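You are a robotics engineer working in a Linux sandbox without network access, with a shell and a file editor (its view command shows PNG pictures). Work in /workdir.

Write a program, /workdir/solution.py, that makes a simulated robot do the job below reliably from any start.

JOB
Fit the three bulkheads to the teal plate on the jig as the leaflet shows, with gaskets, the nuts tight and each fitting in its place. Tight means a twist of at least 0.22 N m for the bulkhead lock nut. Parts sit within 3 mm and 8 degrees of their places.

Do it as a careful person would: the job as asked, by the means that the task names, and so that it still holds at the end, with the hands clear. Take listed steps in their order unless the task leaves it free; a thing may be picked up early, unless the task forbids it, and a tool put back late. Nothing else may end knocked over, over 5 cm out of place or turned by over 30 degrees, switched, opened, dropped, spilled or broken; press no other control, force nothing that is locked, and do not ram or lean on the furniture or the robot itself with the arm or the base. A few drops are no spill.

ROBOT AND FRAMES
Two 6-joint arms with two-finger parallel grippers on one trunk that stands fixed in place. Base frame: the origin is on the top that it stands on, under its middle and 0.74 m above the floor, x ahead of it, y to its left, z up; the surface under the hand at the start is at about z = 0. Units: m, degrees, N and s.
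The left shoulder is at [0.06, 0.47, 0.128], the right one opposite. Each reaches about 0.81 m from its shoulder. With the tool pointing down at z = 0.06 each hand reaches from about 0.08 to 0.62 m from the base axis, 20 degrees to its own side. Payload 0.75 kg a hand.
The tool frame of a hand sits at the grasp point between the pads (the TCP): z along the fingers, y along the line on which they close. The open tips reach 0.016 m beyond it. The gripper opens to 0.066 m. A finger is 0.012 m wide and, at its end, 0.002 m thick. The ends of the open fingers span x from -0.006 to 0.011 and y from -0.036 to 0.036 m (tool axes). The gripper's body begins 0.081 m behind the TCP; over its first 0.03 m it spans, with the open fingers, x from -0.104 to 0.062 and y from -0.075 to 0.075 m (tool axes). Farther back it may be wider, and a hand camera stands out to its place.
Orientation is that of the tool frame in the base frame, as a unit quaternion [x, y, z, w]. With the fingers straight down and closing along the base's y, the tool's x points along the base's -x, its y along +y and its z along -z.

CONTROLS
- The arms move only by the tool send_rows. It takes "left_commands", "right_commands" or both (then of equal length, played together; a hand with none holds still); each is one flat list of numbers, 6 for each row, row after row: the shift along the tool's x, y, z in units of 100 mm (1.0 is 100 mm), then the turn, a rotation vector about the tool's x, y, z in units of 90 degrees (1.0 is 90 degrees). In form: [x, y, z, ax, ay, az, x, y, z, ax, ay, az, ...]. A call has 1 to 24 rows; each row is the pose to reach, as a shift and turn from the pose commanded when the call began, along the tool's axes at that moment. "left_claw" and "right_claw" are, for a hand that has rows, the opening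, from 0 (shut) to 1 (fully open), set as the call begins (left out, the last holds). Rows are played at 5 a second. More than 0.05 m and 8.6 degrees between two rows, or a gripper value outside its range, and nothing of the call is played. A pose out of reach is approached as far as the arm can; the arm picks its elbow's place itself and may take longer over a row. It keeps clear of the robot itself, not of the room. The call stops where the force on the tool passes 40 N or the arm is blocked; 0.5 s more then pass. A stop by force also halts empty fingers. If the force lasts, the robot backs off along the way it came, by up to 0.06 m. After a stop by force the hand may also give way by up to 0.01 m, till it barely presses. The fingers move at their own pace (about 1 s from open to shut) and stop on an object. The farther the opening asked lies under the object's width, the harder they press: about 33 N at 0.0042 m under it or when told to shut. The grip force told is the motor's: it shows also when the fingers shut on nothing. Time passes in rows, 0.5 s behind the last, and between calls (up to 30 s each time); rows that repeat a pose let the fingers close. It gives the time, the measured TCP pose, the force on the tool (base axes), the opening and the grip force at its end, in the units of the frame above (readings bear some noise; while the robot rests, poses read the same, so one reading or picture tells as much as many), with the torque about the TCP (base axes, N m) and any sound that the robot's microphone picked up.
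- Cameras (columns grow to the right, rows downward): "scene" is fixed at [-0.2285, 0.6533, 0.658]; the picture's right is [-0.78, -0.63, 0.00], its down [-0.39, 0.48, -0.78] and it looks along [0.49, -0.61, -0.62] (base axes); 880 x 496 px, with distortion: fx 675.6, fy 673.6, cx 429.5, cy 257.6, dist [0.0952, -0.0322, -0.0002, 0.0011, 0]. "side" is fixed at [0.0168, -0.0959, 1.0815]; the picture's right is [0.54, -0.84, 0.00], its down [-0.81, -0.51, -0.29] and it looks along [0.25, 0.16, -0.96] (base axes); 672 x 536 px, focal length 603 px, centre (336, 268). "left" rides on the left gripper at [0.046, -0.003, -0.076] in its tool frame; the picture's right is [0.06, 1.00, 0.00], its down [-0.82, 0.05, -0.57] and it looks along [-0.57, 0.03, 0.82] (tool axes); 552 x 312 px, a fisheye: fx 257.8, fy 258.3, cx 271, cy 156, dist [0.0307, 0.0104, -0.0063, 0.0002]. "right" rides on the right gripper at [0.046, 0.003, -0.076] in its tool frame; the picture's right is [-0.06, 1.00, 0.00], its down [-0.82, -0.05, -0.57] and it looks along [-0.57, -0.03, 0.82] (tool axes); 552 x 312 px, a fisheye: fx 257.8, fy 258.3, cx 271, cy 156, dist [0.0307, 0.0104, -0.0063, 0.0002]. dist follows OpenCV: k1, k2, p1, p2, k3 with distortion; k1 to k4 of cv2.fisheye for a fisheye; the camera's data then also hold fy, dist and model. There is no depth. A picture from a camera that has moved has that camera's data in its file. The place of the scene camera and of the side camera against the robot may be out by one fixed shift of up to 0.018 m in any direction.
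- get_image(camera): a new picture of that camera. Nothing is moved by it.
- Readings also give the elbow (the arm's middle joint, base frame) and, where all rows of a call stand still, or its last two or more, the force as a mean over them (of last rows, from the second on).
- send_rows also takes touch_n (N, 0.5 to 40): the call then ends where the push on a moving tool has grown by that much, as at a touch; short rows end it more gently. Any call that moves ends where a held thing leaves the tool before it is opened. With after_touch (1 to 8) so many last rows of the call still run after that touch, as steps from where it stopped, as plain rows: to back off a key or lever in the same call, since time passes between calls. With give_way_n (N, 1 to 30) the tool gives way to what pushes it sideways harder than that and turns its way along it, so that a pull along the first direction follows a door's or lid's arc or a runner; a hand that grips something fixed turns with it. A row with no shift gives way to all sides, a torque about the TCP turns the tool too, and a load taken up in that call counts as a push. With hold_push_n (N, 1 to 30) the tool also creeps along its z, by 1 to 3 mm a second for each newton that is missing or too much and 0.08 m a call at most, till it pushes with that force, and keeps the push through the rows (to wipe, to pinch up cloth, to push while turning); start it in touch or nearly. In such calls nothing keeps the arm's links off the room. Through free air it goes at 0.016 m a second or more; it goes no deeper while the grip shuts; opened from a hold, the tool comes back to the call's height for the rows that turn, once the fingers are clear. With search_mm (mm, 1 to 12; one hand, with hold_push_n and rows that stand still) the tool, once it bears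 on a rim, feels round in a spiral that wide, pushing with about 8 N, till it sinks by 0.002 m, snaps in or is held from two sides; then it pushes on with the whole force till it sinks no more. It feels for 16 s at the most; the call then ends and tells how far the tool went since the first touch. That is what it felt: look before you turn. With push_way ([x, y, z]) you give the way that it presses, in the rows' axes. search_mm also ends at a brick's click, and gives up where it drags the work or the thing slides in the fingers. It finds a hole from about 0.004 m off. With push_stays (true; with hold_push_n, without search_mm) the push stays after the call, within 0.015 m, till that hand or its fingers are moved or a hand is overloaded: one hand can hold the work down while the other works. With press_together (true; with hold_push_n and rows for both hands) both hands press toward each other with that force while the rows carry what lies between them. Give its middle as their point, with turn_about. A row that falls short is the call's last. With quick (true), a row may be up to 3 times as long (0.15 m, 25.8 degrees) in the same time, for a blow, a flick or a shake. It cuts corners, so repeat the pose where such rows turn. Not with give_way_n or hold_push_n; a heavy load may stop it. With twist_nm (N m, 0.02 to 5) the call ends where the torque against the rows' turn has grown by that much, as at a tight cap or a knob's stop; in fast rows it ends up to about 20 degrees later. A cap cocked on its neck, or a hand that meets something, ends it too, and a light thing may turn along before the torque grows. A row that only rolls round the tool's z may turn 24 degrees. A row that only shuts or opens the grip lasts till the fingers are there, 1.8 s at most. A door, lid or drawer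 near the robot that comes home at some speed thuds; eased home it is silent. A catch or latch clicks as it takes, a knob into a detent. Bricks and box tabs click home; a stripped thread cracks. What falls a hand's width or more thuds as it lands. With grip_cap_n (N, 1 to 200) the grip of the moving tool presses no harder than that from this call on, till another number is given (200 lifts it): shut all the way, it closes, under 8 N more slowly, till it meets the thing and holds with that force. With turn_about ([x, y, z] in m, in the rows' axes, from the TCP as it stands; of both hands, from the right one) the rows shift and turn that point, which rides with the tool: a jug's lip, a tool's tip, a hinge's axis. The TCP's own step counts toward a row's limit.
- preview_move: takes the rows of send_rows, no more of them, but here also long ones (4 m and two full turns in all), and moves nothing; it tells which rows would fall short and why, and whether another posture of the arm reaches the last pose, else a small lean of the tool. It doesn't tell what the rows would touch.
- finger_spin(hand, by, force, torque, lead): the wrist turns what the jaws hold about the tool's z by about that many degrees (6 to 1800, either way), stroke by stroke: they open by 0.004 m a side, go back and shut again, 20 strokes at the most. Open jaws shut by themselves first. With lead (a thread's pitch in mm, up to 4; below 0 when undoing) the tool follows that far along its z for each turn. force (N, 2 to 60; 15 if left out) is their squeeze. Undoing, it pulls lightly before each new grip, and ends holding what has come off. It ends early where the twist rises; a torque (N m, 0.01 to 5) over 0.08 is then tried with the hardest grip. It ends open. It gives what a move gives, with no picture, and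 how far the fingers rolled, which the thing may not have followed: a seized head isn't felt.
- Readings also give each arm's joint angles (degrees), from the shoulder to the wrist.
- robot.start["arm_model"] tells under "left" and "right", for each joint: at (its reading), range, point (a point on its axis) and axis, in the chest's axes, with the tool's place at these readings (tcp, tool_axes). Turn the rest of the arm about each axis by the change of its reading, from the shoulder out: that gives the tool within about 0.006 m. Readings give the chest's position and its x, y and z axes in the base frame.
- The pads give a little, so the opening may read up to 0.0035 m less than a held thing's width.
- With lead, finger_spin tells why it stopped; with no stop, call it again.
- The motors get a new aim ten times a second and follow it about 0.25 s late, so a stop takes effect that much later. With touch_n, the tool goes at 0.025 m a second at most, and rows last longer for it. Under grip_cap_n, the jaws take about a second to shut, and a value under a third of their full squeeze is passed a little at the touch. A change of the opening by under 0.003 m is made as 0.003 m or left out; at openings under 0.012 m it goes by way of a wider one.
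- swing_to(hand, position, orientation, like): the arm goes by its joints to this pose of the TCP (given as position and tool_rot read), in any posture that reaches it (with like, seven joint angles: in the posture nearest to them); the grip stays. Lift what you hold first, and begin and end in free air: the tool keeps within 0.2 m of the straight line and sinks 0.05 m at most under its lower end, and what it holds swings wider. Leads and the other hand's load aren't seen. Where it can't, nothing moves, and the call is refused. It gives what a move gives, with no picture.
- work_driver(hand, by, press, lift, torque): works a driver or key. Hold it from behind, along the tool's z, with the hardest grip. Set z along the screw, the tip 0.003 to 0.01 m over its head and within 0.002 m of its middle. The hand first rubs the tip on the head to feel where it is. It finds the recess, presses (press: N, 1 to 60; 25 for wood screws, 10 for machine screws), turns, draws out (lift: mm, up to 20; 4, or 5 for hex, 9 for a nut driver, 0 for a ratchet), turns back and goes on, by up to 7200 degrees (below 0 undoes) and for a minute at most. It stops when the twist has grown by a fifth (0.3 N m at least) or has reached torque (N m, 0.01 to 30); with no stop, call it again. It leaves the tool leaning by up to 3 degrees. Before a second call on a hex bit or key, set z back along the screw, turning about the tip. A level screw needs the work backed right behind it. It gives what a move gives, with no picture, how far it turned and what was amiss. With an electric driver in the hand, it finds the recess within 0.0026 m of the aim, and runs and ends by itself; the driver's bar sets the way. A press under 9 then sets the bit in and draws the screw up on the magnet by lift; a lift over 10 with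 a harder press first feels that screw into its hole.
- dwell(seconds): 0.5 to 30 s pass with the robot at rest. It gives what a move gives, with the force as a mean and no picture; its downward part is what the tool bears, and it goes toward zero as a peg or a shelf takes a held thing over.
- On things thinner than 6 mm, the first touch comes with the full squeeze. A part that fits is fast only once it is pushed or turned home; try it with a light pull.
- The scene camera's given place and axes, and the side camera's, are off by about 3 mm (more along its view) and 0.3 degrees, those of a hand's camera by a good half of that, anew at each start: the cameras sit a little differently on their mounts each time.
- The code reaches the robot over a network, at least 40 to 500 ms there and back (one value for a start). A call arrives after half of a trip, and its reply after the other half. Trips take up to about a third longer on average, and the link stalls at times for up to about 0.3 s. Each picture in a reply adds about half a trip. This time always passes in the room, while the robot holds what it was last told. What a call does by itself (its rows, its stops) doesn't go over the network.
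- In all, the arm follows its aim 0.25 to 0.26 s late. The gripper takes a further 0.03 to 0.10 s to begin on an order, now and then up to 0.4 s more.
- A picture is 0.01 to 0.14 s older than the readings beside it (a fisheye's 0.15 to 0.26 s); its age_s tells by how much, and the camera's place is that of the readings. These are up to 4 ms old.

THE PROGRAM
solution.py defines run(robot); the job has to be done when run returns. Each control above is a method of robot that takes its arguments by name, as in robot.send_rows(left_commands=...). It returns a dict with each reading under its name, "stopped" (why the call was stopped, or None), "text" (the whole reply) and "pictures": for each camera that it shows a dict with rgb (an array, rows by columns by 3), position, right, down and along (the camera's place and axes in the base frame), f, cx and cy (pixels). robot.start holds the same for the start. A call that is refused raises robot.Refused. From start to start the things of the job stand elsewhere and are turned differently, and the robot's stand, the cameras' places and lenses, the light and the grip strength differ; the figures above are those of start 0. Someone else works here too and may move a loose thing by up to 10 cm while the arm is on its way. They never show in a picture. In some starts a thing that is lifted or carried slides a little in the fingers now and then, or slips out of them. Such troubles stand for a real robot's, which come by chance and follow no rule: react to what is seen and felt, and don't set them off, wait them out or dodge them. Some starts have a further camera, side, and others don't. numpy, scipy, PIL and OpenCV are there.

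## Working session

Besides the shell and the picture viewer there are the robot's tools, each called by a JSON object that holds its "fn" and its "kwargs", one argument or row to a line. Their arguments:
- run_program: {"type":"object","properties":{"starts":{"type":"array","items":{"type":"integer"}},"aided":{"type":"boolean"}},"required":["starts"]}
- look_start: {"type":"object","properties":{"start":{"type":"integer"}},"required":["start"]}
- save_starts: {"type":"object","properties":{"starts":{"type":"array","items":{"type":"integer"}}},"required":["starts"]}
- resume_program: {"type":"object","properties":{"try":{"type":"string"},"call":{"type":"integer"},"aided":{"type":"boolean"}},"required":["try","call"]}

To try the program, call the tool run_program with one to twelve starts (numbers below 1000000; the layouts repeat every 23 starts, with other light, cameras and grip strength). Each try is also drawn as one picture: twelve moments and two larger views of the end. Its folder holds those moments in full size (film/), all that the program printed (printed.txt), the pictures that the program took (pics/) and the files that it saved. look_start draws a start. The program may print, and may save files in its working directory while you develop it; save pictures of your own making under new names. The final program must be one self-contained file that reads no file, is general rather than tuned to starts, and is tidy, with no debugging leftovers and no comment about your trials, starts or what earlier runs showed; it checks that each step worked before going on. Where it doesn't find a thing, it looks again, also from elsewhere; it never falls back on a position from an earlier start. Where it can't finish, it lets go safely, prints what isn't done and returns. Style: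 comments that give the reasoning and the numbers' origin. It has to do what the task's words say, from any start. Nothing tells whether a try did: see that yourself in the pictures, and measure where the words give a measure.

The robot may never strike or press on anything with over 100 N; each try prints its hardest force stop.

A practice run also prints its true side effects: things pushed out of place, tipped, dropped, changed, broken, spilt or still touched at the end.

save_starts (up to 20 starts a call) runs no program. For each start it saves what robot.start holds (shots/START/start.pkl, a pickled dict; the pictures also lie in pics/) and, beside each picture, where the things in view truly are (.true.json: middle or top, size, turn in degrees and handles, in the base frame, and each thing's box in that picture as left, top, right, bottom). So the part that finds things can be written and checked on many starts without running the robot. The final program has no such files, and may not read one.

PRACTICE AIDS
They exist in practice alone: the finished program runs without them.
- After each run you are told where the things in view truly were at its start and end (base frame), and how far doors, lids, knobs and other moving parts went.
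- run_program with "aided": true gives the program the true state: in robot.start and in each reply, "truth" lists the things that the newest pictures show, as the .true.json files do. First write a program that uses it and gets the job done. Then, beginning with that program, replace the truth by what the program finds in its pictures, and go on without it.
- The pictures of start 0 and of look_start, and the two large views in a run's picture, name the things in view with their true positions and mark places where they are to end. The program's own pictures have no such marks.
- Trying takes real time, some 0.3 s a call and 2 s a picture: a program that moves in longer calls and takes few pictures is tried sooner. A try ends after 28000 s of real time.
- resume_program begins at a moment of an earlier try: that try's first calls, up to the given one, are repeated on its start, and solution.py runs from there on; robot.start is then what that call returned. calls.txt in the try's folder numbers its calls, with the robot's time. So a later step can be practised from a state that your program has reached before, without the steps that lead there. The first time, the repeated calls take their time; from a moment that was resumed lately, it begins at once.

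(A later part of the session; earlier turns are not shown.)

```bash
cd /workdir && cat src/f_job.py | head -420
```

```text
# ---------------------------------------------------------------- the job

# Heights (mm) over the table of each kind's underside: where it first meets its seat, and where it ends.
ENTRY = dict(bulkhead=24, gasket=50, plate=50, nut=50, barb=53, pipe=53, valve=53)
SEATED = dict(bulkhead=18, gasket=26, plate=30, nut=38, barb=32, pipe=32, valve=32)
# A pocket leaves a flange under a millimetre, and a gasket jams if one side stays on the stub's rim. So they
# are tilted, dipped in 2.5 mm clear of the wall, and drawn back till they nest. Each entry: the pivot's distance
# toward the low edge, and stages of tilt (degrees), shift toward that edge and depth of the pivot (mm).
TIPPING = dict(bulkhead=(25, ((10, -2.5, -4), (10, -2.5, 4.3), (10, 2.5, 5.3), (0, 1, 6.3))),
               gasket=(-15, ((10, 2.5, -8), (10, 2.5, -1), (10, -3, 0), (8, -1.2, 0))))
THREAD, STROKE = 2 * MM, 170 * DEG  # the nut's advance in a turn, and the wrist's turn in one go
NUT_RISE = 6.2 * MM  # a nut drops onto the stub to so high over the plate
TIGHT = 0.36  # N m as read: the 0.22 asked, 0.05 of the joint's friction, and a margin. The pads roll off at 0.7.
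# The leaflet's steps; stations count from the left, and the jig's x points to the right.
STEPS = ([("bulkhead", k) for k in range(3)] + [("gasket", k) for k in range(3)] + [("plate", 1)]
         + [("nut", k) for k in range(3)] + [("barb", 2), ("pipe", 1), ("valve", 0)])


def heading(T):
    return np.arctan2(-T[0, 1], T[1, 1])


class Job:
    def __init__(self, robot):
        self.robot = robot
        self.arms = [Arm(robot, "left"), Arm(robot, "right")]
        self.scene = Scene(robot, self.arms)
        self.planner = Planner(self.scene)
        self.parked, self.vantages = set(), {}
        self.misses = 0  # how often the part in the hand has missed its seat
        self.unseen = None  # the arm, part and seat, from when a part is let go there till it has been looked at

    # -- getting about

    def move(self, arm, T, **options):
        """To T on a clear way, with the other arm out of it."""
        for other in self.arms:
            if other is not arm:
                self.park(other)
        self.parked.discard(arm)
        arm.travel(self.planner.way(arm, T), **options)

    def park(self, arm):
        if arm not in self.parked:
            arm.travel(self.planner.way(arm, pointing_down([0.3, 0.5 * arm.side, 0.25], 0)))
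            self.parked.add(arm)

    def let_go(self, arm, part):
        """Opens and draws the fingers back till they are past the part."""
        arm.held = None
        arm.set_gap(max(opening(part.kind), min(arm.gap + 10 * MM, OPEN)), 3)
        arm.go(arm.tool() @ pose(-(part.height - HANDLING[part.kind].tips * MM + 12 * MM) * Z), 0.01)

    # -- looking round

    def vantage_points(self, arm):
        """Poses 0.26 m up, the spots of the table that the arm serves, and which pose shows which."""
        if arm not in self.vantages:
            spots = np.mgrid[-0.05:0.52:0.02, -0.02:0.66:0.02, 0:1].reshape(3, -1).T * [1, arm.side, 1]
            spots = spots[in_reach_zone(spots) & (norm((spots - arm.shoulder)[:, :2]) < 0.6)]
            corners = spots[:, None] + np.array([[25, 25, 0], [-25, -25, 0], [-25, 25, 0], [25, -25, 0], [15, 15, 95], [-15, -15, 95]]) * MM
            poses, shown = [], []
            for x, y, turn in np.mgrid[0.02:0.36:0.08, 0.08:0.6:0.08, -150:91:30].reshape(3, -1).T:
                T = pointing_down([x, y * arm.side, 0.26], turn * arm.side * DEG)
                if arm.reaches(T) and min(np.hypot(x, y), np.hypot(x - 0.06, y - 0.47)) > 0.19 and abs(arm.unchain(T)[5]) < 130 * DEG:
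                    arm.sight.T = T @ arm.mount
                    seen = arm.sight.shows(arm.sight.project(corners.reshape(-1, 3))).reshape(len(spots), -1).all(1)
                    poses.append(T)
                    shown.append(seen & (norm(spots - arm.sight.eye) < 0.45))
            self.vantages[arm] = poses, spots, np.array(shown), np.zeros(len(poses))
        return self.vantages[arm]

    def sweep(self, arm, count, near=None):
        """Pictures that together show the arm's side of the table, or the part of it near a point.

        Poses that were used before count less, so that a second sweep looks from elsewhere."""
        poses, spots, shown, used = self.vantage_points(arm)
        wanted = np.ones(len(spots)) if near is None else np.exp(-(norm((spots - near)[:, :2]) / 0.1) ** 2)
        chosen, views = [], []
        for _ in range(count):
            best = np.argmax(shown @ wanted / (1 + used))
            used[best] += 1
            wanted[shown[best]] *= 0.2
            chosen.append(poses[best])
        while chosen:
            T = chosen.pop(int(np.argmin([abs(arm.angles(T) - arm.q).max() for T in chosen])))
            self.move(arm, T, gap=OPEN)
            views.append(self.scene.photo(arm))
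        return views

    def take_in(self, views):
        scene = self.scene
        for view in views:
            if not scene.jig:
                scene.find_jig(view)
        if not scene.jig:
            return
        for view in views:
            scene.place(view)
            scene.calibrate(view)
        for view in views:
            scene.place(view)
            scene.vote(view)
        if not len(scene.leaflet):
            scene.leaflet = find_leaflet(views)[1]
        scene.notice(views)
        note("seen", str(scene.missing()), len(scene.loose))
        on_ridge = np.array([part.T[:2, 3] for part in scene.loose if part.kind == "gasket" and part.T[2, 3] > 10 * MM and not part.perched])
        if len(on_ridge) > 1:
            along = np.linalg.svd(on_ridge - on_ridge.mean(0))[2][0]
            self.planner.ridge = np.arctan2(along[1], along[0])

    def look_for(self, kinds, near=None):
        """Looks ever wider, and from ever other places, until none of these kinds is missing."""
        for count in ((2, 3) if near is not None else ()) + (9, 9, 9):
            if set(kinds) & set(self.scene.missing()):
                arms = self.arms if count == 9 else [min(self.arms, key=lambda arm: norm(arm.shoulder - near))]
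                self.take_in([view for arm in arms for view in self.sweep(arm, count, None if count == 9 else near)])

    def look_closely(self, arm, part):
        """Learns the part's place exactly, or raises Lost if it is no longer about where it was."""
        scene, view = self.scene, self.scene.photo(arm)
        scene.loose.remove(part)
        found = scene.recognise(view, part)
        note("closely", *[(f.kind, round(f.score, 2)) for f in found], *[(f.T - part.T)[:3, 3] * 1e3 for f in found])
        if not found or found[0].kind != part.kind or found[0].score < 0.7 * part.fair:
            scene.notice([view])
            raise Lost(part)
        part.T = found[0].T
        scene.learn(view, [part])
        scene.loose.append(part.seen_in(view))

    def look_aslant(self, arm, part, turn_from=None):
        """A picture of a part on the jig from 35 degrees off its axis, which shows its height and tilt."""
        rate = self.planner.rater(arm, "plate", self.planner.obstacles())
        poses = [pointing_down(part.centre(), turn * DEG) @ pose([0.05, 0, -0.065 - part.height / 4]) for turn in range(0, 360, 30)]
        poses += [raised(T, 0.04) for T in poses]
        other_side = [0 if turn_from is None else min(norm(twist_between(turn_from, T)[3:]), 1.5) / 2 for T in poses]
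        ratings = [rate(T) - norm(twist_between(arm.tool(), T)[3:]) / 10 - 2 * T[2, 3] for T in poses]
        self.move(arm, poses[np.argmax(np.add(ratings, other_side))], gap=OPEN)
        view = self.scene.photo(arm)
        self.scene.calibrate(view)
        return view

    # -- taking and putting down

    def pick(self, arm, part, grip):
        """Comes down in two stages with a look before each, shuts, and checks what it has got."""
        scene, handling = self.scene, HANDLING[part.kind]
        back = (part.height - handling.tips * MM if upright(part) else 25 * MM) + 12 * MM
        self.move(arm, part.T @ grip @ pose(-(back + 0.035) * Z), gap=OPEN)
        planned = part.T
        self.look_closely(arm, part)
        if norm(twist_between(planned, part.T)[3:]) > 25 * DEG:  # that calls for a new plan
            return
        arm.go(part.T @ grip @ pose(-back * Z), 0.012)
        self.look_closely(arm, part)
        arm.settle(part.T @ grip @ pose(-back * Z), TIPS, 1 * MM, 2.5 * MM)
        if part.kind == "gasket":  # the inner finger has to be in place before it comes down
            arm.set_gap(opening(part.kind), 2)
        arm.go(part.T @ grip, 0.012, gap=opening(part.kind))
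        arm.settle(part.T @ grip, TIPS, 1 * MM, (0.6 if part.kind == "gasket" else 1.2) * MM)
        arm.set_gap(0, 5, grip_cap_n=200)
        note("gripped", part.kind, arm.gap * 1e3, arm.reply[arm.name + "_finger_force"], (inverse(part.T @ grip) @ arm.tool())[:3, 3] * 1e3)
        scene.loose.remove(part)
        width = FOOT.width if part.kind in FITTINGS and grip[2, 3] < 40 * MM else handling.width
        if not -4 * MM < arm.gap - width * MM < 2 * MM:  # the pads give by up to 3.5 mm
            arm.set_gap(max(opening(part.kind), min(arm.gap + 10 * MM, OPEN)), 3)
            arm.go(arm.tool() @ pose(-back * Z), 0.01)
            raise Lost(part)
        arm.held, arm.hold, arm.grip_gap, self.misses = part, inverse(arm.tool()) @ part.T, arm.gap, 0
        part.origin = part.T
        arm.hold[1, 3] -= apply(arm.hold @ grip, TIPS)[1]  # the pads have centred it
        arm.go(raised(arm.tool(), 0.03), 0.01)  # far enough to clear a peg
        scene.in_hand(scene.photo(arm), True)

    def set_down(self, arm, goal):
        """Lowers the held part till it touches the table. Does nothing if it has slid so that a new plan is needed."""
        part, hold = arm.held, arm.hold
        self.move(arm, raised(goal, 0.025) @ inverse(hold))
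        view = self.scene.photo(arm)
        self.scene.calibrate(view)
        self.scene.in_hand(view)
        if norm(twist_between(hold, arm.hold)[3:]) > 6 * DEG:
            return
        arm.go(raised(goal, 8 * MM) @ inverse(arm.hold), 0.01)
        left = arm.press(raised(goal, -12 * MM) @ inverse(arm.hold), 0)
        note("set down", left * 1e3 - 12)
        part.T, part.perched, part.score = goal, False, 1.0
        self.scene.loose.append(part)
        self.let_go(arm, part)

    # -- assembling

    def axis(self, kind, seat):
        """The seat in the base frame, centred on the stubs as they stand within their play."""
        goal, stubs = self.scene.jig.T @ seat, [part.T[:2, 3] for part in self.scene.built if part.kind == "bulkhead"]
        if kind == "plate":
            goal[:2, 3] = np.mean(stubs, 0)
        elif kind != "bulkhead":
            goal[:2, 3] = min(stubs, key=lambda stub: norm(stub - goal[:2, 3]))
        return goal

    def over(self, arm, seat, height):
        """The tool pose that has the held part's underside so high (mm) over the table, in line with its seat."""
        goal = self.axis(arm.held.kind, seat)
        goal[2, 3] = height * MM
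        return goal @ inverse(arm.hold)

    def line_up(self, arm, seat):
        """Brings the held part to 4 mm over where it enters, by pictures that show both it and the jig."""
        scene, part = self.scene, arm.held
        high = self.over(arm, seat, ENTRY[part.kind] + 25)
        if part.kind == "plate":  # it would hide the jig, so the first look is from beside it
            beside = [pose(side * scene.jig.T[:3, 1]) @ high for side in (0.06, -0.06)]
            self.move(arm, max(beside, key=arm.reaches))
            scene.calibrate(scene.photo(arm))
            arm.go(self.over(arm, seat, ENTRY[part.kind] + 25), 0.02)
        elif norm(twist_between(arm.tool(), high)[:2]) < 0.01:
            arm.go(high, 0.01)
        else:
            self.move(arm, high)
        for look in range(5):
            view = scene.photo(arm)
            was = arm.tool()
            scene.calibrate(view)
            note("calibrated", (arm.tool() - was)[:3, 3] * 1e3)
            if look == 0:  # lower down, the edges of the seat get mixed up with the part's own
                scene.in_hand(view)
            T = self.over(arm, seat, ENTRY[part.kind] + 4)
            off = twist_between(arm.tool() @ arm.hold, T @ arm.hold)
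            note("line up", view.score, part.score, off / np.repeat([MM, DEG], 3))
            if look and norm(off[:2]) < 0.6 * MM and abs(off[5]) < 0.6 * DEG:
                return
            if look == 0:
                arm.go(T, 0.01)
            arm.settle(T, arm.hold[:3, 3], 0.45 * MM)

    def tip_in(self, arm, level):
        """Leads a part in by one edge from the level pose where it enters, which centres it by touch."""
        def tilted(out, tilt, draw, depth):
            pivot = own[:3, 3] + radius * MM * out
            return pose(pivot + (draw * out - depth * Z) * MM, tilt * DEG * np.cross(Z, out)) @ pose(-pivot) @ level

        kind, own = arm.held.kind, level @ arm.hold
        radius, stages = TIPPING[kind]
        if kind == "gasket":  # the side away from the fingers goes first
            out = unit((own[:3, 3] - apply(level, TIPS)) * [1, 1, 0])
        else:  # the corner that suits the arm best
            rate = self.planner.rater(arm, kind, self.planner.obstacles([self.scene.jig], None))
            out = max((T[:3, 1] for T in turned(own, 60)), key=lambda out: rate(tilted(out, *stages[2])))
        arm.go(tilted(out, *stages[0]), 0.005)
        arm.settle(tilted(out, *stages[0]), arm.hold[:3, 3], 0.7 * MM, 0.8 * MM)
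        arm.follow([arm.angles(tilted(out, *stage)) for a, b in zip(stages, stages[1:]) for stage in np.linspace(a, b, 6)[1:]])
        note("tipped", out @ level[:3, :3], twist_between(tilted(out, *stages[-1]) @ arm.hold, arm.tool() @ arm.hold) / np.repeat([MM, DEG], 3))

    def insert(self, arm, seat):
        """Lowers the held part into its seat and tells by the depth whether it went in."""
        kind = arm.held.kind
        if kind == "bulkhead":
            self.tip_in(arm, self.over(arm, seat, ENTRY[kind]))
        rests = SEATED[kind] + (NUT_RISE / MM - 1.5) * (kind == "nut")
        T, halfway = self.over(arm, seat, rests), (ENTRY[kind] - rests) / 2 * MM
        # Only lightly, since a part that has missed would be pushed askew in the fingers.
        left = arm.press(raised(T, -3 * MM), 0) - 3 * MM
        note("inserted", left * 1e3)
        if left > 2 * MM:
            left = arm.feel_in(T)
            note("felt", left * 1e3, twist_between(T, arm.tool())[:2] * 1e3, str(arm.reply["stopped"])[30:70])
        if left < halfway and kind in FITTINGS:  # a firm push takes it home
            note("firmly", arm.press(raised(T, -8 * MM), 15) * 1e3 - 8)
        return left < halfway

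    def hang_gasket(self, arm, seat):
        """Hooks the gasket over its stub, as far as the inner finger can go, which is to the top of the stub."""
        level = self.over(arm, seat, ENTRY["gasket"])
        level = raised(level, 50.5 * MM - apply(level, TIPS)[2])
        self.tip_in(arm, level)
        arm.held = None
        arm.set_gap(opening("gasket"), 3)
        arm.go(raised(level, 10 * MM), 0.005)

    def push_gasket(self, arm, part, turns):
        """The gasket clings to the stub; a fingertip on either side slides it down.

        One that hangs askew jams unless a finger meets its high side, hence the turns of the hand."""
        def tips_at(height, turn):
            T = pointing_down(np.r_[part.T[:2, 3], height * MM], facing + arm.side * turn * DEG, lean)
            return T @ pose(-TIPS - 2 * MM * X)  # the lowest bit of the slanted fingertips

        facing, lean = heading(arm.tool()), np.arccos(min(-arm.tool()[2, 2], 1))
        for turn in turns:
            arm.go(tips_at(60, turn), 0.01, gap=35 * MM)
            arm.settle(tips_at(60, turn), TIPS, 0.8 * MM)
            part.felt = arm.press(tips_at(30.8, turn), 25) < 2.5 * MM
            note("pushed", turn, str(part.felt), (arm.tool() - tips_at(30.8, turn))[2, 3] * 1e3)
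            arm.go(tips_at(65, turn), 0.01)
            if part.felt:
                return

    def screw(self, arm, part):
        """Runs the nut down from where it rests on the thread, stroke by stroke, and tightens it."""
        turned, free, start_rise = 0, True, np.clip(part.T[2, 3] - SEATED["nut"] * MM, 0, NUT_RISE)
        for _ in range(14):
            arm.roll(max(arm.side * arm.q[5] - STROKE / 2, -STROKE), 22 * DEG, 50 * MM)
            rise = max(start_rise - turned / (2 * np.pi) * THREAD, 0)
            height = (SEATED["nut"] + HANDLING["nut"].tips) * MM + TIPS[2] + rise
            arm.settle(pointing_down(np.r_[part.T[:2, 3], height], heading(arm.tool())), 0 * Z, 1 * MM, 1 * MM)
            if not free and self.tighten(arm):
                part.felt = True
                arm.set_gap(52 * MM, 3)
                return arm.go(raised(arm.tool(), 0.025), 0.01)
            # A light grip slips at about 0.25 N m, so meeting the plate at speed does no harm.
            start = arm.q[5]
            free = arm.roll(STROKE, (20 if rise > 1.3 * THREAD else 10) * DEG, 0, grip_cap_n=10, twist_nm=0.13)
            free, turned = free and arm.twist() < 0.16, turned + abs(arm.q[5] - start)
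            note("stroke", turned / DEG, arm.twist(), arm.gap * 1e3, (arm.tool() - part.T)[:2, 3] * 1e3)
            if arm.gap < 34 * MM:  # that is the bare stub
                break
        self.let_go(arm, part)

    @staticmethod
    def tighten(arm):
        """With the hardest grip, in steps that let the twist be read. Tells whether it is tight."""
        arm.roll(0, 1, 0, grip_cap_n=200)
        for _ in range(14):
            arm.roll((2 if arm.twist() < 0.2 else 1) * DEG, 1 * DEG)
            note("tighten", arm.twist(), arm.gap * 1e3)
            if arm.twist() > TIGHT:
                return True
        return False

    def inspect(self):
        """Books the part last let go as built if a picture shows it in its seat, else as loose where it is."""
        scene, (arm, part, seat), first = self.scene, self.unseen, None
        if arm.gap < arm.grip_gap + 3 * MM:  # the work on it was cut short
            self.let_go(arm, part)
        part.T, floor = scene.jig.T @ seat, scene.jig.solids
        for _ in range(2):
            scene.loose.append(part)  # so that the hand keeps clear of it
            try:
                view = self.look_aslant(arm, part, first)
            finally:
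                scene.loose.remove(part)
            if part.kind == "bulkhead":  # no light gets into the gap round it
                scene.jig.solids = floor + [Solid("black", 18, 18.1, hexagon(46, seat[0, 3] / MM))]
            found, first = scene.at_seat(view, part.kind, seat), arm.tool()
            off = twist_between(scene.jig.T @ seat, found.T)
            note("placed", part.kind, found.score, off / np.repeat([MM, DEG], 3))
            if found.score > 0.3 and norm(off[:3]) < 3 * MM and norm(off[3:]) < 5 * DEG and part.felt:
                part.seat, part.T, self.unseen = seat, scene.jig.T @ seat, None
                scene.built.append(part)
                return True
            scene.jig.solids = floor
        self.unseen = None
        if found.score < 0.4:
            raise Lost(part)
        scene.loose.append(found)
        return False

    def finish(self, part, seat):
        """Takes up a gasket or nut that is on its stub but not down."""
        at = self.axis(part.kind, seat)[:3, 3]
        arm = min(self.arms, key=lambda arm: norm(arm.shoulder - at))
        self.move(arm, pointing_down(at + 0.07 * Z, -arm.side * 80 * DEG), gap=OPEN)
        self.scene.calibrate(self.scene.photo(arm))
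        self.scene.loose.remove(part)
        part.T, self.unseen = raised(self.axis(part.kind, seat), part.T[2, 3] - at[2]), (arm, part, seat)
        if part.kind == "nut":
            self.screw(arm, part)
        else:
            self.push_gasket(arm, part, (90, 0, 45, 135))

    def fetch(self, kind, seat):
        """Picks up a loose part of that kind, or works on one that is already on the stub."""
        scene, goal = self.scene, self.scene.jig.T @ seat
        if not any(part.kind == kind for part in scene.loose):
            self.look_for([kind])
        # Any surplus ones are mistakes, most likely the worst seen.
        needed = COUNT[kind] - sum(part.kind == kind for part in scene.built)
        parts = sorted((part for part in scene.loose if part.kind == kind), key=Part.worth, reverse=True)[:needed]
        for part in parts if kind in ("gasket", "nut") else ():
            if norm((part.T - goal)[:2, 3]) < (8 if kind == "gasket" else 3) * MM and upright(part):
                return self.finish(part, seat)
        # What lies on the work comes first; then left parts serve left stations.
        for part in sorted(parts, key=lambda part: (not part.perched, -part.T[1, 3])):
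            plan = self.planner.for_loose(part, goal)
            if plan:
                note("take", kind, plan.arm.name, plan.seats, plan.rating, part.T[:3, 3], heading_of(part.T @ plan.grip), plan.goal[:3, 3], heading_of(plan.goal @ plan.grip))
                try:
                    return self.pick(plan.arm, part, plan.grip)
                except Stopped:
                    self.planner.barred.append(part.T @ plan.grip)
                    raise
        scene.loose, self.planner.barred = [part for part in scene.loose if part not in parts], []  # to start afresh
        raise Trouble(f"found no {kind} that can be taken")

    def deliver(self, arm, seat):
        """Takes the held part to its seat, or else to a place from which it can get there."""
        part, goal = arm.held, self.scene.jig.T @ seat
        # After two misses it is to be gripped afresh, if there is room to put it down.
        plan = self.planner.for_held(arm, goal, self.misses < 2) or self.planner.for_held(arm, goal)
        if not plan:
            raise Trouble(f"found no place for the {part.kind}")
        if not plan.seats:
            note("to spot", plan.goal[:3, 3], heading_of(plan.goal @ plan.grip))
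            return self.set_down(arm, plan.goal)
        seat = inverse(self.scene.jig.T) @ plan.goal
        self.line_up(arm, seat)
        if part.kind == "gasket":
            self.hang_gasket(arm, seat)
        elif not self.insert(arm, seat):
            self.misses += 1
            return
        arm.held, part.T, self.unseen = None, self.axis(part.kind, seat), (arm, part, seat)
        if part.kind == "nut":
            part.T = raised(part.T, NUT_RISE)
            self.screw(arm, part)
```

```bash
cd /workdir && sed -n 420,480p src/f_job.py; cat src/x_dev.py src/x13.py src/x17.py; cat t38.py
```

```text
            self.screw(arm, part)
        elif part.kind == "gasket":
            self.push_gasket(arm, part, (0,))
        else:
            part.felt = True
            self.let_go(arm, part)

    def fit_part(self, kind, station):
        """Does whatever the state of things calls for, until a picture has shown the part in its seat."""
        seat = pose([STATIONS[station] * MM, 0, SEATED[kind] * MM], -90 * DEG * Z * (kind == "valve"))  # handle to the robot
        lost, troubles = None, 0
        for _ in range(40):
            holder = next((arm for arm in self.arms if arm.held), None)
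            try:
                if lost:
                    lost, near = None, lost.centre()
                    self.look_for([kind], near)
                elif self.unseen:
                    if self.inspect():
                        return
                elif holder:
                    self.deliver(holder, seat)
                else:
                    self.fetch(kind, seat)
            except Lost as trouble:
                lost = trouble.part
                note("LOST", lost.kind, lost.centre())
            except (Trouble, self.robot.Refused) as trouble:
                note("TROUBLE", str(trouble))
                troubles += 1
                if troubles == 8:
                    raise
        raise Trouble(f"the {kind} could not be fitted")

    def clear_off(self):
        """Puts down what is still held and takes both hands away."""
        for arm in sorted(self.arms, key=lambda arm: arm in self.parked):
            for _ in range(3):
                try:
                    plan = arm.held and self.planner.for_held(arm, None, False)
                    if plan:
                        self.set_down(arm, plan.goal)
                    self.park(arm)
                    break
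                except (Trouble, self.robot.Refused) as trouble:
                    print("While clearing off:", trouble)


def run(robot):
    job = Job(robot)
    try:
        job.look_for(COUNT)
        if not job.scene.jig:
            raise Trouble("the jig is not to be seen")
        for kind, station in STEPS[len(job.scene.built):]:
            job.fit_part(kind, station)
    except (Trouble, robot.Refused) as trouble:
        print(f"Stopped: {trouble}. Not done:", ", ".join(f"{kind} at station {station + 1}" for kind, station in STEPS[len(job.scene.built):]))
    job.clear_off()


# ================================================================ development hooks
import pickle, traceback, gzip
np.set_printoptions(precision=1, suppress=True, linewidth=200)
DEV = dict(log=[], views=[], job=None, quiet=True)
def heading_of(T): return f"h{np.arctan2(T[0,1]*-1,T[1,1])/DEG:.0f}/l{np.arccos(np.clip(-T[2,2],-1,1))/DEG:.0f}"
def fmt(a):
    if isinstance(a,(float,np.floating)): return f"{a:.2f}"
    if isinstance(a,(np.ndarray,list)):
        a=np.asarray(a,float); return '['+' '.join(f"{x:.3f}" if len(a)==3 and abs(a).max()<.7 and abs(a).max()>.05 and abs(a[2])<.2 else f"{x:.1f}" for x in a)+']'
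    return str(a)
def note(*a):
    line=f"#{len(DEV['log'])+DEV.get('base',0)} p{len(DEV['views'])-1} "+' '.join(fmt(x) for x in a)
    open('notes.txt','a').write(line+'\n')
    if not DEV['quiet']: print(line)
class Recorder:
    def __init__(s, robot): s.robot=robot; s.start=robot.start; s.Refused=robot.Refused
    def __getattr__(s, name):
        def call(**k):
            try: r=getattr(s.robot,name)(**k)
            except s.robot.Refused as e:
                DEV['log'].append((name,k,str(e))); raise
            DEV['log'].append((name,k,{**r,'pictures':{h:{a:b for a,b in p.items() if a!='rgb'} for h,p in r.get('pictures',{}).items()}}))
            if r.get('stopped'): note('STOP',name,r['stopped'])
            return r
        return call
import types
def flush():
    v=DEV.pop('last',None)
    if v: DEV['views'][-1].snap=(v.T.copy(),[(p.kind,p.T.copy(),p.score) for p in DEV['job'].scene.everything()])
_photo=Scene.photo
def photo(self, arm):
    flush();v=_photo(self,arm); DEV['last']=v; DEV['views'].append(types.SimpleNamespace(call=len(DEV['log']),arm=arm,q=v.q,gap=v.gap)); return v
Scene.photo=photo
_play=Arm.play
def play(self,*a,**k): flush(); return _play(self,*a,**k)
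Arm.play=play
def dump(robot):
    flush()
    pickle.dump((robot.start,DEV['log'],[(v.call,v.arm.name,v.q,v.gap,getattr(v,'snap',None),v.arm.mount) for v in DEV['views']]),open('log.pkl','wb'))
ARM_STATE=('errors','extra_lag','q','gap','aim','aim_known','mount','given_mount','hold','grip_gap')
def checkpoint(job,label):
    P=lambda p:p and {k:v for k,v in vars(p).items() if k in('kind','T','score','distance','seat','perched','tight')}
    S=job.scene
    st=dict(arms=[{**{k:getattr(a,k) for k in ARM_STATE},'held':P(a.held),'parked':a in job.parked} for a in job.arms],jig=P(S.jig),loose=[P(p) for p in S.loose],built=[P(p) for p in S.built],
            leaflet=S.leaflet,votes=S.votes.astype(np.uint8),doubt=S.doubt,ridge=job.planner.ridge,label=label,pictures={h:p for h,p in job.robot.start['pictures'].items() if h in('left','right')})
    pickle.dump(st,open(f'ck{len(DEV["log"])+DEV.get("base",0)}.pkl','wb'))
_fit_part=Job.fit_part
def fit_part(self,*a):
    checkpoint(self,a);note('==',*a);return _fit_part(self,*a)
Job.fit_part=fit_part
CHECKPOINT=None
def dev_run(robot, body):
    robot=Recorder(robot)
    if CHECKPOINT:
        import base64
        st=pickle.loads(gzip.decompress(base64.b64decode(CHECKPOINT[1])));DEV['base']=CHECKPOINT[0]
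        robot.start={**st['readings'],**robot.start,'pictures':st['pictures']}
    DEV['job']=job=Job(robot);DEV['label']=None
    if CHECKPOINT:
        def P(d):
            if d: p=Part(d['kind'],d['T']);vars(p).update(d);return p
        for a,d in zip(job.arms,st['arms']):
            for k in ARM_STATE: setattr(a,k,d.get(k,0))
            a.held=P(d['held'])
            if d['parked']: job.parked.add(a)
        S=job.scene;S.jig=P(st['jig']);S.loose=[P(d) for d in st['loose']];S.built=[P(d) for d in st['built']]
        S.jig.solids=S.jig.solids+[Solid('black',18,18.1,hexagon(46,x)) for x in STATIONS[:min(3,len(S.built))]]
        S.leaflet,S.votes,S.doubt,job.planner.ridge,DEV['label']=st['leaflet'],st['votes'].astype(float),st['doubt'],st['ridge'],st['label']
    try: body(job)
    except Exception: print(traceback.format_exc()[-500:]);open('notes.txt','a').write(traceback.format_exc())
    checkpoint(job,None);dump(robot)
def tr(view,name='gasket',full=False):
    r=DEV['log'][view.call-1][2];c=view.arm.tool()[:3,3]
    t=[t for t in r.get('truth',[]) if NAMES.get(t['name'])==name]
    t=min(t,key=lambda t:norm(np.array(t['centre'])-c)) if t else None
    return t and (str(t) if full else f"{name} {t['centre']} tilt {t.get('tilt')} yaw {t.get('turn',t.get('yaw'))}")
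NAMES={'bulkhead plate':'plate','small bulkhead':'bulkhead','bulkhead gasket':'gasket','drain valve':'valve','overflow pipe':'pipe','return barb':'barb','bulkhead lock nut':'nut'}
def body(job):
    try:
        if not job.scene.jig: job.look_for(COUNT)
        for kind,k in STEPS[len(job.scene.built):]:
            job.fit_part(kind,k);note('TRUE',tr(DEV['views'][-1],kind))
        print('ALL DONE')
    except Trouble as t: print('FAILED',t);note('FAILED',str(t))
    job.clear_off()
def run(robot): dev_run(robot,body)
# whole job, every placing off by 1.2 mm
RNG=np.random.default_rng(1);OFF=[0*X]
_over=Job.over;_line=Job.line_up
def line_up(self,arm,seat):
    a=RNG.uniform(0,7);OFF[0]=1.2*MM*np.array([np.cos(a),np.sin(a),0]);_line(self,arm,seat);note('offset',OFF[0]@arm.tool()[:3,:3]*1e3)
Job.over=lambda s,*a:pose(OFF[0])@_over(s,*a);Job.line_up=line_up
def body(job):
    try:
        if not job.scene.jig: job.look_for(COUNT)
        for kind,k in STEPS[len(job.scene.built):]:
            job.fit_part(kind,k);note('TRUE',tr(DEV['views'][-1],kind))
        print('ALL DONE')
    except Trouble as t: print('FAILED',t);note('FAILED',str(t))
    job.clear_off()
def run(robot): dev_run(robot,body)
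# red on the stub in the inspection pictures of gaskets
from show import *
STUB=np.mgrid[-8:9:4,-8:9:4,14:25:2].reshape(3,-1).T*MM
good=[];bad=[]
for d in sorted(glob.glob('runs/028*')+glob.glob('runs/031*')):
    idx=[]
    for l in open(d+'/notes.txt'):
        w=l.split()
        if len(w)>3 and w[2]=='==': kind,k=w[3],int(w[4])
        if len(w)>3 and w[2]=='at' and kind=='gasket': idx.append((int(w[1][1:]),k))
    if not idx: continue
    start,log,views=load('/workdir/'+d)
    for i,k in idx[:14]:
        v,parts=view_of(start,log,views[i]);jig=[p for p in parts if p.kind=='jig'][0];S=jig.T@pose([STATIONS[k]*MM,0,.026])
        t=[t for t in v.truth or [] if t['name']=='bulkhead gasket' and norm(np.array(t['centre'][:2])-S[:2,3])<.03]
        if t: (good if abs(t[0]['centre'][2]-.028)<.003 else bad).append(round(reds_at(v,apply(S,STUB)).mean(),2))
print(len(good),np.sort(good)[-15:]);print(np.sort(bad))
```

```bash
cd /workdir && cat src/d_scene.py
```

```text
# ---------------------------------------------------------------- what lies where

COUNT = dict(bulkhead=3, gasket=3, plate=1, nut=3, barb=1, pipe=1, valve=1)
FITTINGS = ("valve", "pipe", "barb")  # from left to right, as the leaflet shows them from above
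WARM, DARK = ("red", "orange"), ("black", "grey")
# Blobs of these colours hint at these kinds, if their area (square mm) is plausible.
HINTS = {("teal",): dict(plate=(5000, 22000)), ("blue",): dict(pipe=(250, 4000)),
         WARM: dict(gasket=(300, 1600), valve=(25, 900)), ("white",): dict(valve=(150, 4000)),
         DARK: dict(bulkhead=(700, 5000), nut=(400, 5000), barb=(200, 5000))}
# What a colour may pass for in gloss or shadow.
ALIKE = dict(black=DARK + ("shade",), grey=DARK + ("shade",), blue=DARK + ("blue",), red=WARM, teal=("teal",),
             bore=DARK + ("blue",), white=("white", "table", "shade"), shade=DARK + ("white", "table", "shade"))
# Heights (mm) of what a thing may lie on: its rest or board, or the table.
LEVELS = dict(gasket=(17, 0), plate=(20, 0))
# Headings to try for a standing part; round ones need one.
HEADINGS = dict(bulkhead=(0, 20, 40), plate=range(0, 180, 6), valve=range(0, 360, 30))
# Other ways to rest, as the axis' angle from upright and a spin about the axis. They follow from
# the shapes: two rims touch the table, or the valve's handle does, alone or with the body or the foot.
TOPPLED = dict(pipe=((86.6, 0),), barb=((90, 0), (80, 0), (101, 0)), valve=((90, 67), (90, -67), (90, 0), (54, 0)),
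               bulkhead=((108, 0), (180, 0), (180, 30)), nut=((105, 0), (180, 0)))
# The leaflet's ink, by which its stand is found. It is 0.42 m wide, 0.265 m high and leans back by 0.16 m.
INK = np.array([[" .:#".index(mark) for mark in row] for row in (
    " :....:........:::...       ",
    " .     :.   :::   .:.:    . ",
    "       .    :::   ....   .. ",
    "                            ",
    " ####:: ..: .  : .   .###:. ",
    "     .  .::::..::#:: .::##: ",
    "                            ",
    "      ..     .       ...... ",
    " .   .#:.                   ",
    "               . .          ",
    "  :  .  ..: . .###:: ###### ",
    " :##:#. ::#.:  .::##.:::::: ",
    "          ..:               ",
    "                            ")], np.float32)
PLAY = np.array([0.4 * MM, 0.4 * MM, 0.3 * MM, 0.3 * DEG, 0.3 * DEG, 1.5 * DEG])  # of a part in its seat, one sigma
TOP = np.mgrid[-0.12:0.62:0.006, -0.75:0.75:0.006, 0:1].reshape(3, -1).T  # a grid over the table


def upright(part):
    return part.T[2, 2] > np.cos(25 * DEG)


def looseness(part):
    """How far (one sigma) a part that lies about may be from where it is thought to be."""
    if abs(part.T[2, 2]) < 0.9:
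        return np.array([20 * MM, 20 * MM, (5 if part.perched else 2) * MM, 4 * DEG, 4 * DEG, 20 * DEG])
    height = 5 if part.perched or part.kind in FITTINGS else 0.2  # fittings may stand on an 8 mm board
    tilt = 4 if part.perched else 0.2
    return np.array([20 * MM, 20 * MM, height * MM, tilt * DEG, tilt * DEG, (20 if part.kind in HEADINGS else 0.01) * DEG])


def in_reach_zone(points):
    """The top in front of the robot, without the arms' and the trunk's feet."""
    x, y = points[..., 0], abs(points[..., 1])
    return (-0.12 < x) & (x < 0.62) & (y < 0.75) & (np.hypot(x - 0.06, y - 0.47) > 0.1) & (np.hypot(x, y) > 0.06)


def colours_of(view, names):
    """The pixels whose nearest colour of the palette is one of these, with the table as white."""
    if view.colours is None:
        rows, columns = np.indices(view.free.shape)[:, ::4, ::4].reshape(2, -1)
        on_top = in_reach_zone(view.at_height(np.c_[columns, rows], 0)) & view.free[rows, columns]
        logs = view.logs[rows, columns][on_top if on_top.sum() > 50 else view.free[rows, columns]]
        table = np.median(logs[logs[:, 2] >= np.percentile(logs[:, 2], 60)], 0)
        off = (view.logs - table + LOG_COLOUR[0]).astype(np.float32)[:, :, None] - LOG_COLOUR[:COLOUR["bore"]].astype(np.float32)
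        view.colours = np.where(view.free, ((off ** 2).sum(3) - 2.5 * off.mean(3) ** 2).argmin(2), -1)
    return np.isin(view.colours, [COLOUR[name] for name in names]).astype(np.uint8)


def filled(view, part, others):
    """The share of the part's face that is in sight and has about its colour."""
    left, top, width, height = cv2.boundingRect(hull(view, part.points()))
    step = int(np.sqrt(width * height) / 30) + 1
    pixels = np.mgrid[left:left + width:step, top:top + height:step].reshape(2, -1).T
    pixels = pixels[view.shows(pixels)]
    rays = view.rays(pixels)
    depth, colour, who = cast([part], view.eye, rays)
    clear, good = depth < cast(others, view.eye, rays)[0] + 5 * MM, np.zeros(len(pixels), bool)
    for name, alike in ALIKE.items():
        good |= (colour == COLOUR[name]) & (colours_of(view, alike)[pixels[:, 1], pixels[:, 0]] > 0)
    return (good & clear).sum() / max((who == 0).sum(), 1)


def reds_at(view, points):
    """Whether the picture is red at each of those points that it shows."""
    pixels = view.project(points)
    column, row = pixels[view.shows(pixels)].round().astype(int).T
    return colours_of(view, WARM)[row, column] > 0


def handle_in_view(view, T):
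    """For a valve at T, how many points along its handle show red. Others count little against it: they may be in shade."""
    points = apply(T, np.linspace([29.7, 0, 33], [29.7, 0, 77], 23) * MM)
    in_sight = cast([Part("valve", T)], view.eye, unit(points - view.eye))[1] == COLOUR["red"]
    return (reds_at(view, points[in_sight]) - 0.2).sum()


def hull(view, points):
    return cv2.convexHull(view.project(points).round().astype(np.int32))


def find_leaflet(views):
    """Points all over the leaflet's face: slides its ink along each plane that it may stand in."""
    up, across = np.meshgrid(np.linspace(0.965, 0.035, len(INK)), np.arange(0.55, -0.55, -0.015), indexing="ij")
    strip, inks, best = np.stack([0.16 * up, across, 0.265 * up], -1), [], (0, np.zeros((0, 3)))
    for view in views:
        thin = cv2.morphologyEx(view.logs.mean(2), cv2.MORPH_BLACKHAT, np.ones((21, 21), np.uint8))
        inks.append(cv2.GaussianBlur(np.minimum(thin, 0.7) * view.free, (0, 0), 3).astype(np.float32))
    for x in np.arange(0.3, 0.62, 0.01):
        for heading in np.arange(-24, 25, 3) * DEG:
            points = apply(pose(x * X, heading * Z), strip)
            seen = sum(sample(ink, view.project(points)) for view, ink in zip(views, inks))
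            scores = cv2.matchTemplate(seen, INK, cv2.TM_CCOEFF_NORMED)[0]
            if scores.max() > best[0]:
                best = scores.max(), points[:, scores.argmax():scores.argmax() + INK.shape[1]].reshape(-1, 3)
    return best


class Scene:
    """Finds and follows the parts, and calibrates the arms on them as a Kalman filter would."""

    def __init__(self, robot, arms):
        self.robot, self.arms = robot, arms
        self.jig, self.loose, self.built, self.leaflet = None, [], [], np.zeros((0, 3))
        self.votes = np.zeros((3, len(TOP)))  # how often each spot was seen, as wood, and as bare table
        # The filter's state: the errors of both arms, then the pose of the jig.
        self.doubt = np.diag(np.r_[ARM_DOUBT, ARM_DOUBT, 0.05, 0.05, 1e-5, 1e-5, 1e-5, 0.2] ** 2)
        for arm in arms:
            picture = robot.start["pictures"][arm.name]
            arm.given_mount = arm.mount = inverse(arm.chain(arm.q)[0]) @ camera_pose(picture)
            arm.sight = View(picture, arm, arm.q, arm.mount)  # for working out what a pose would show
            self.find_mount(arm.sight)

    def everything(self):
        return ([self.jig] if self.jig else []) + self.built + self.loose + [arm.held for arm in self.arms if arm.held]

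    @staticmethod
    def find_mount(view):
        """The camera sits up to some millimetres off its given place; the open fingers tell by how much."""
        arm, shift = view.arm, np.zeros(3)
        if arm.mount is not arm.given_mount or view.gap < OPEN - 1 * MM:
            return
        for reach in (9, 6, 4, 2):
            edges = view.finger_edges()
            found = view.match(edges, reach)
            for _ in range(3):
                misfit, slope = view.misfit(found["own"], found)
                weighted = slope.T / (1 + (3 * misfit / reach) ** 2)
                shift += np.linalg.solve(weighted @ slope + np.eye(3) / 0.005 ** 2, weighted @ misfit)
                view.T = pose(shift) @ arm.given_mount
        if (abs(misfit) < 0.8).sum() > 0.7 * len(edges):
            arm.mount = view.T

    def photo(self, arm):
        picture = self.robot.get_image(camera=arm.name)["pictures"][arm.name]
        view = View(picture, arm, arm.unchain(camera_pose(picture) @ inverse(arm.given_mount)), arm.mount)
        self.find_mount(view)
        self.place(view)
        return view

    def block(self, arm):
        return np.arange(len(ARM_DOUBT)) + self.arms.index(arm) * len(ARM_DOUBT)

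    def place(self, view):
        """Gives the view its pose, and forgets the part of the arm's error that was another posture's."""
        arm, rest = view.arm, self.block(view.arm)[POSTURE_REST]
        arm.errors[POSTURE_REST] = self.doubt[rest] = self.doubt[:, rest] = 0
        self.doubt[rest, rest] = ARM_DOUBT[POSTURE_REST] ** 2
        view.T = arm.tool(view.q) @ arm.mount
        if arm.held:
            arm.held.T = arm.tool(view.q) @ arm.hold

    def influence(self, view):
        """How the twists of the camera and of the jig depend on the filter's state."""
        G, to_camera = np.zeros((12, len(self.doubt))), lever(view.T[:3, :3] @ -inverse(view.arm.mount)[:3, 3])
        G[:6, self.block(view.arm)], G[6:, -6:] = to_camera @ view.arm.sensitivity(view.q), np.eye(6)
        return G

    def keep(self, G, before, twists, after):
        """Hands what a fit found out about the camera and the jig on to the filter's state."""
        gain = self.doubt @ G.T @ np.linalg.inv(before)
        self.doubt -= gain @ (before - after) @ gain.T
        self.doubt = (self.doubt + self.doubt.T) / 2
        for arm in self.arms:
            arm.errors += gain[self.block(arm)] @ twists

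    def calibrate(self, view):
        """Learns from the jig and from what is built on it, if the view shows enough. Tells whether it did."""
        parts, camera, G = [self.jig] + self.built, view.T, self.influence(view)
        for part in self.built:
            part.T = self.jig.T @ part.seat
        before, poses = G @ self.doubt @ G.T, [part.T for part in parts]
        outlines = [view.outline(part, self.everything()) for part in parts]
        counts = [len(edges) for edges in outlines]
        view.score = 0
        if sum(counts) < 30:
            return False
        # The built parts go with the jig, but for their play.
        tied = block_diag(np.eye(6), np.vstack([lever((part.T - self.jig.T)[:3, 3]) for part in parts]))
        doubt = tied @ before @ tied.T + np.diag(np.r_[np.zeros(12), np.tile(PLAY, len(self.built))] ** 2)
        spread = np.sqrt(np.trace(before[3:6, 3:6]) + np.trace(before[6:9, 6:9]) / norm(self.jig.centre() - view.eye) ** 2)
        shift, _ = view.best_shift(np.concatenate(outlines), np.clip(3 * spread * view.focal[0], 4, 30))
        twists, after = fit(view, parts, self.everything(), doubt, (6, 4, 2, 2), [shift] * len(parts))
        view.score = np.average([part.score for part in parts], weights=counts)
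        if view.score < 0.4:
            view.T = camera
            for part, T in zip(parts, poses):
                part.T = T
            return False
        self.keep(G, before, twists[:12], after[:12, :12])
        return True

    def in_hand(self, view, fresh=False):
        """Measures how the held part sits in the fingers. Later views only count if it has clearly slid."""
        def measure(swivel, scale, reach):
            part.T, part.score = tool @ pose(TIPS, swivel * DEG * Y) @ pose(-TIPS) @ arm.hold, 0.0
            edges, slack = view.outline(part, others), lever((part.T - tool @ pose(TIPS))[:3, 3]) @ axes * sigmas * scale
            if len(edges) >= 12:
                fit(view, [part], others, block_diag(1e-12 * np.eye(6), slack @ slack.T), (5, 3, 2), [view.best_shift(edges, reach)[0]])
            return part.score * (part.score > 0.6 * part.fair), inverse(tool) @ part.T

        arm, part, others = view.arm, view.arm.held, self.everything()
        tool = view.T @ inverse(arm.mount)
        part.T, axes = tool @ arm.hold, block_diag(tool[:3, :3], tool[:3, :3])
        # The pads set it sideways; it may slide between them and swivel about the fingertips.
        sigmas = np.array([0.8 * MM, 0.4 * MM, 0.8 * MM, 0.5 * DEG, 1 * DEG, (2 if part.kind in HEADINGS else 0.01) * DEG])
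        as_was, was = view.rate(part, others), arm.hold
        score, hold = max([(as_was, arm.hold)] + ([measure(0, 1, 6)] if fresh else []), key=lambda entry: entry[0])
        swivels = (0, -12, 12, -24, 24, -36, 36) if score < part.fair else (0,)
        slid = [measure(swivel, [4, 1, 4, 1, 4, 2], 15) for swivel in swivels]
        _, arm.hold = max([(score + 0.25, hold)] + slid, key=lambda entry: entry[0])
        part.T = tool @ arm.hold
        part.score = view.rate(part, others)
        if arm.hold is not was:
            note("hold" if arm.hold is hold else "SLID", as_was, part.score, twist_between(was, arm.hold) / np.repeat([MM, DEG], 3))

    def learn(self, view, parts):
        """Fits the camera and the given loose parts together and keeps what that tells."""
        G = self.influence(view)[:6]
        before = G @ self.doubt @ G.T
        doubt = block_diag(before, *[np.diag(looseness(part) ** 2) for part in parts])
        twists, after = fit(view, parts, self.everything(), doubt, (3, 2))
        self.keep(G, before, twists[:6], after[:6, :6])

    def trial(self, view, part, reach, doubt=None):
        """Moves one part to where the picture shows it, if that is within so many pixels, and scores it."""
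        G, camera, others = self.influence(view)[:6], view.T, self.everything()
        edges, part.score = view.outline(part, others), 0.0
        if len(edges) >= 12:
            doubt = block_diag(G @ self.doubt @ G.T, np.diag((looseness(part) if doubt is None else doubt) ** 2))
            fit(view, [part], others, doubt, (5, 3, 2), [view.best_shift(edges, reach)[0]])
        view.T = camera
        return part.score

    def find_handle(self, view, part, doubt=None):
        """A standing valve's body fits the picture at any heading, so its handle is sought all round."""
        if part.kind == "valve" and upright(part):
            turns = np.arange(-180, 180, 3) * DEG
            reds = np.array([handle_in_view(view, part.T @ pose(turn=turn * Z)) for turn in turns])
            turn = np.angle(np.exp(1j * turns)[reds > 0.8 * reds.max()].sum())
            other = Part("valve", part.T @ pose(turn=turn * Z), part.perched)
            self.trial(view, other, 6, doubt)
            part.score, part.T = max(((each.score * (handle_in_view(view, each.T) >= 0), each.T) for each in (part, other)),
                                     key=lambda entry: entry[0])

    def blobs(self, view, colours):
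        """Middle (pixels) and area (square mm) of the patches of these colours that nothing known explains."""
        mask, known = colours_of(view, colours), np.zeros(view.free.shape, np.uint8)
        rows, columns = np.nonzero(cv2.dilate(mask, np.ones((7, 7), np.uint8)))
        _, colour, who = cast(self.everything(), view.eye, view.rays(np.c_[columns, rows]))
        known[rows, columns] = (who >= 0) & np.isin(colour, [COLOUR[name] for name in colours + ("shade",)])
        mask[cv2.dilate(known, np.ones((7, 7), np.uint8)) > 0] = 0
        _, _, stats, middles = cv2.connectedComponentsWithStats(mask)
        for pixels, middle in zip(stats[1:, cv2.CC_STAT_AREA], middles[1:]):
            spot = view.at_height(middle, 0.015)[0]
            distance = norm(spot - view.eye)
            printed = len(self.leaflet) and cv2.pointPolygonTest(hull(view, self.leaflet), tuple(middle), False) > 0
            if pixels >= 10 and in_reach_zone(spot) and distance < 0.55 and not printed:
                yield middle, pixels * (distance / view.focal[0] / MM) ** 2

    def guesses(self, view, kind, colours, middle, fallen):
        """The part in each of its resting poses, with its coloured piece at the blob's middle.

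        A fallen one may have toppled, and may have landed on the work or on a board."""
        rests, levels = [pose(turn=heading * DEG * Z) for heading in HEADINGS.get(kind, (0,))], LEVELS.get(kind, (0,))
        if fallen:
            rests += [pose(turn=heading * DEG * Z) @ pose(turn=tilt * DEG * Y) @ pose(turn=spin * DEG * Z)
                      for tilt, spin in TOPPLED.get(kind, ()) for heading in range(0, 360 if tilt < 180 else 1, 20)]
            spot = view.at_height(middle, 0.03)[0]
            if (abs(apply(inverse(self.jig.T), spot))[:2] < [0.16, 0.065]).all():
                levels += (19, 28, 38, 50)
            elif norm((self.boards() - spot)[:, :2]).min(initial=FAR) < 25 * MM:
                levels += (8, 16)
        coloured = np.vstack([solid.points for solid in SHAPES[kind] if solid.colour in [COLOUR[name] for name in colours]])
        for rest in rests:
            for level in levels:
                part = Part(kind, rest, level not in LEVELS.get(kind, (0,)))
                part.T = raised(rest, level * MM - part.points()[:, 2].min())
                anchor = apply(part.T, (coloured.min(0) + coloured.max(0)) / 2)
                part.T = pose(view.at_height(middle, anchor[2])[0] - anchor) @ part.T
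                yield part

    def best_of(self, view, guesses, share=0.8):
        """The guess that fits the picture best, of those with such a share of them in sight."""
        ranked = []
        for part in guesses:
            if view.shows(view.project(part.points())).mean() > share:
                edges = view.outline(part)
                if len(edges) >= 20:
                    ranked.append((view.best_shift(edges, view.pixels(part, 12 * MM))[1], part))
        ranked = [part for rating, part in sorted(ranked, key=lambda entry: -entry[0]) if rating > 0.3]
        best = [part for kind in SHAPES for part in [part for part in ranked if part.kind == kind][:2]]
        return max(best, key=lambda part: self.trial(view, part, view.pixels(part, 12 * MM)), default=None)

    def find_jig(self, view):
        """Any ring of the pockets' size may be any of the three; the jig lies about across the robot."""
        rings = [view.at_height(middle, 24 * MM)[0] * [1, 1, 0] for middle, area in self.blobs(view, WARM) if 150 < area < 2000]
        jig = self.best_of(view, (Part("jig", pose(ring, heading * DEG * Z) @ pose(x * MM * X))
                                  for ring in rings for x in STATIONS for heading in range(-114, -65, 6)), 0.7)
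        self.jig = jig if jig and jig.score > 0.6 else None

    def in_sight(self, view, part):
        return (norm(part.centre() - view.eye) < 0.5 and view.shows(view.project(part.points())).mean() > 0.8
                and len(view.outline(part, self.everything())) > 0.8 * len(view.outline(part)))

    def missing(self):
        kinds = [part.kind for part in self.everything()]
        return [kind for kind, count in COUNT.items() if kinds.count(kind) < count]

    def notice(self, views):
        """Takes in what pictures show of the loose parts: standing ones first, fallen ones if any are missing."""
        self.confirm(views)
        for fallen in (False, True):
            sought = self.missing() if fallen else COUNT
            for view in views:
                self.place(view)
                for colours, kinds in HINTS.items():
                    for middle, area in list(self.blobs(view, colours)):
                        fitting = [kind for kind, (least, most) in kinds.items() if kind in sought and least < area < most]
                        part = self.best_of(view, (guess for kind in fitting for guess in self.guesses(view, kind, colours, middle, fallen)))
                        if part and part.score > part.fair and filled(view, part, self.everything()) > 0.65:
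                            self.add(part.seen_in(view))
            self.confirm(views)

    def recognise(self, view, part):
        """A list of the part as this view shows it, or an empty one. From afar nut and bulkhead look alike."""
        guesses = [Part(part.kind, part.T, part.perched)]
        if part.kind in ("nut", "bulkhead") and upright(part):
            guesses += [Part(kind, part.T @ pose(turn=heading * DEG * Z), part.perched)
                        for kind, heading in (("nut", 0), ("bulkhead", 20), ("bulkhead", 40))]
        again = self.best_of(view, guesses, 0.5)
        if again:
            self.find_handle(view, again)
        return [again.seen_in(view)] if again and again.score > 0.6 * again.fair and filled(view, again, []) > 0.5 else []

    def confirm(self, views):
        """Keeps each loose part that most of the views with it in sight bear out, as the best of them shows it."""
        for part in list(self.loose):
            found, expected = [], []
            for view in views:
                self.place(view)
                if self.in_sight(view, part):
                    expected.append(view)
            self.loose.remove(part)
            for view in expected:
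                self.place(view)
                found += self.recognise(view, part)
            if 2 * len(found) > len(expected) or not expected:
                self.add(max(found or [part], key=Part.worth))

    def add(self, part):
        """Of two parts on one spot only the better seen one is real."""
        rivals = [other for other in self.loose if norm((other.centre() - part.centre())[:2]) < 35 * MM]
        if all(other.worth() < part.worth() for other in rivals):
            self.loose = [other for other in self.loose if other not in rivals] + [part]

    def at_seat(self, view, kind, seat):
        """The part as the view shows it, in its seat or hung up at some height over it."""
        tries = [Part(kind, raised(self.jig.T @ seat, lift * MM), True) for lift in (0, 6, 12, 18, 24)]
        for k, part in enumerate(tries):
            doubt = np.array([MM, MM, 2 * MM, DEG, DEG, 2 * DEG]) * ([2, 2, 1.5, 4, 4, 2] if k else 1)
            self.trial(view, part, 9 if k else 4, doubt)
            self.find_handle(view, part, doubt)
            # Red on the orange ring makes hardly any edge, so a seated gasket is known mainly by its colour.
            part.score += 0.2 * (kind == "gasket" and k == 0)
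            part.score *= filled(view, part, self.everything()) > 0.6
        note("at seat", np.array([part.score for part in tries] + [0.0]) * 10)
        # The tries that are hung up have more freedom to fit, so they have to be clearly better.
        return max(tries, key=lambda part: part.score + 0.2 * (part is tries[0])).seen_in(view)

    def boards(self, rim=20 * MM):
        """Points on the wooden boards, taken to be so high at the rim; along the middle may be 28 mm pegs."""
        seen, wood, _ = self.votes
        boards = (wood > 0.5 * seen) & (seen > 0) & (abs(apply(inverse(self.jig.T), TOP)[:, :2]) > [0.15, 0.055]).any(1)
        inland = cKDTree(TOP[~boards]).query(TOP[boards])[0]
        return TOP[boards] + np.where(inland > 15 * MM, 28 * MM, rim)[:, None] * Z

    def vote(self, view):
        pixels = view.project(TOP + 8 * MM * Z)
        seen = np.nonzero(view.shows(pixels) & (norm(TOP - view.eye) < 0.5))[0]
        column, row = pixels[seen].round().astype(int).T
        self.votes[:, seen] += [np.ones(len(seen)), colours_of(view, ["wood"])[row, column],
                                colours_of(view, ["table", "white", "shade"])[row, column]]
```

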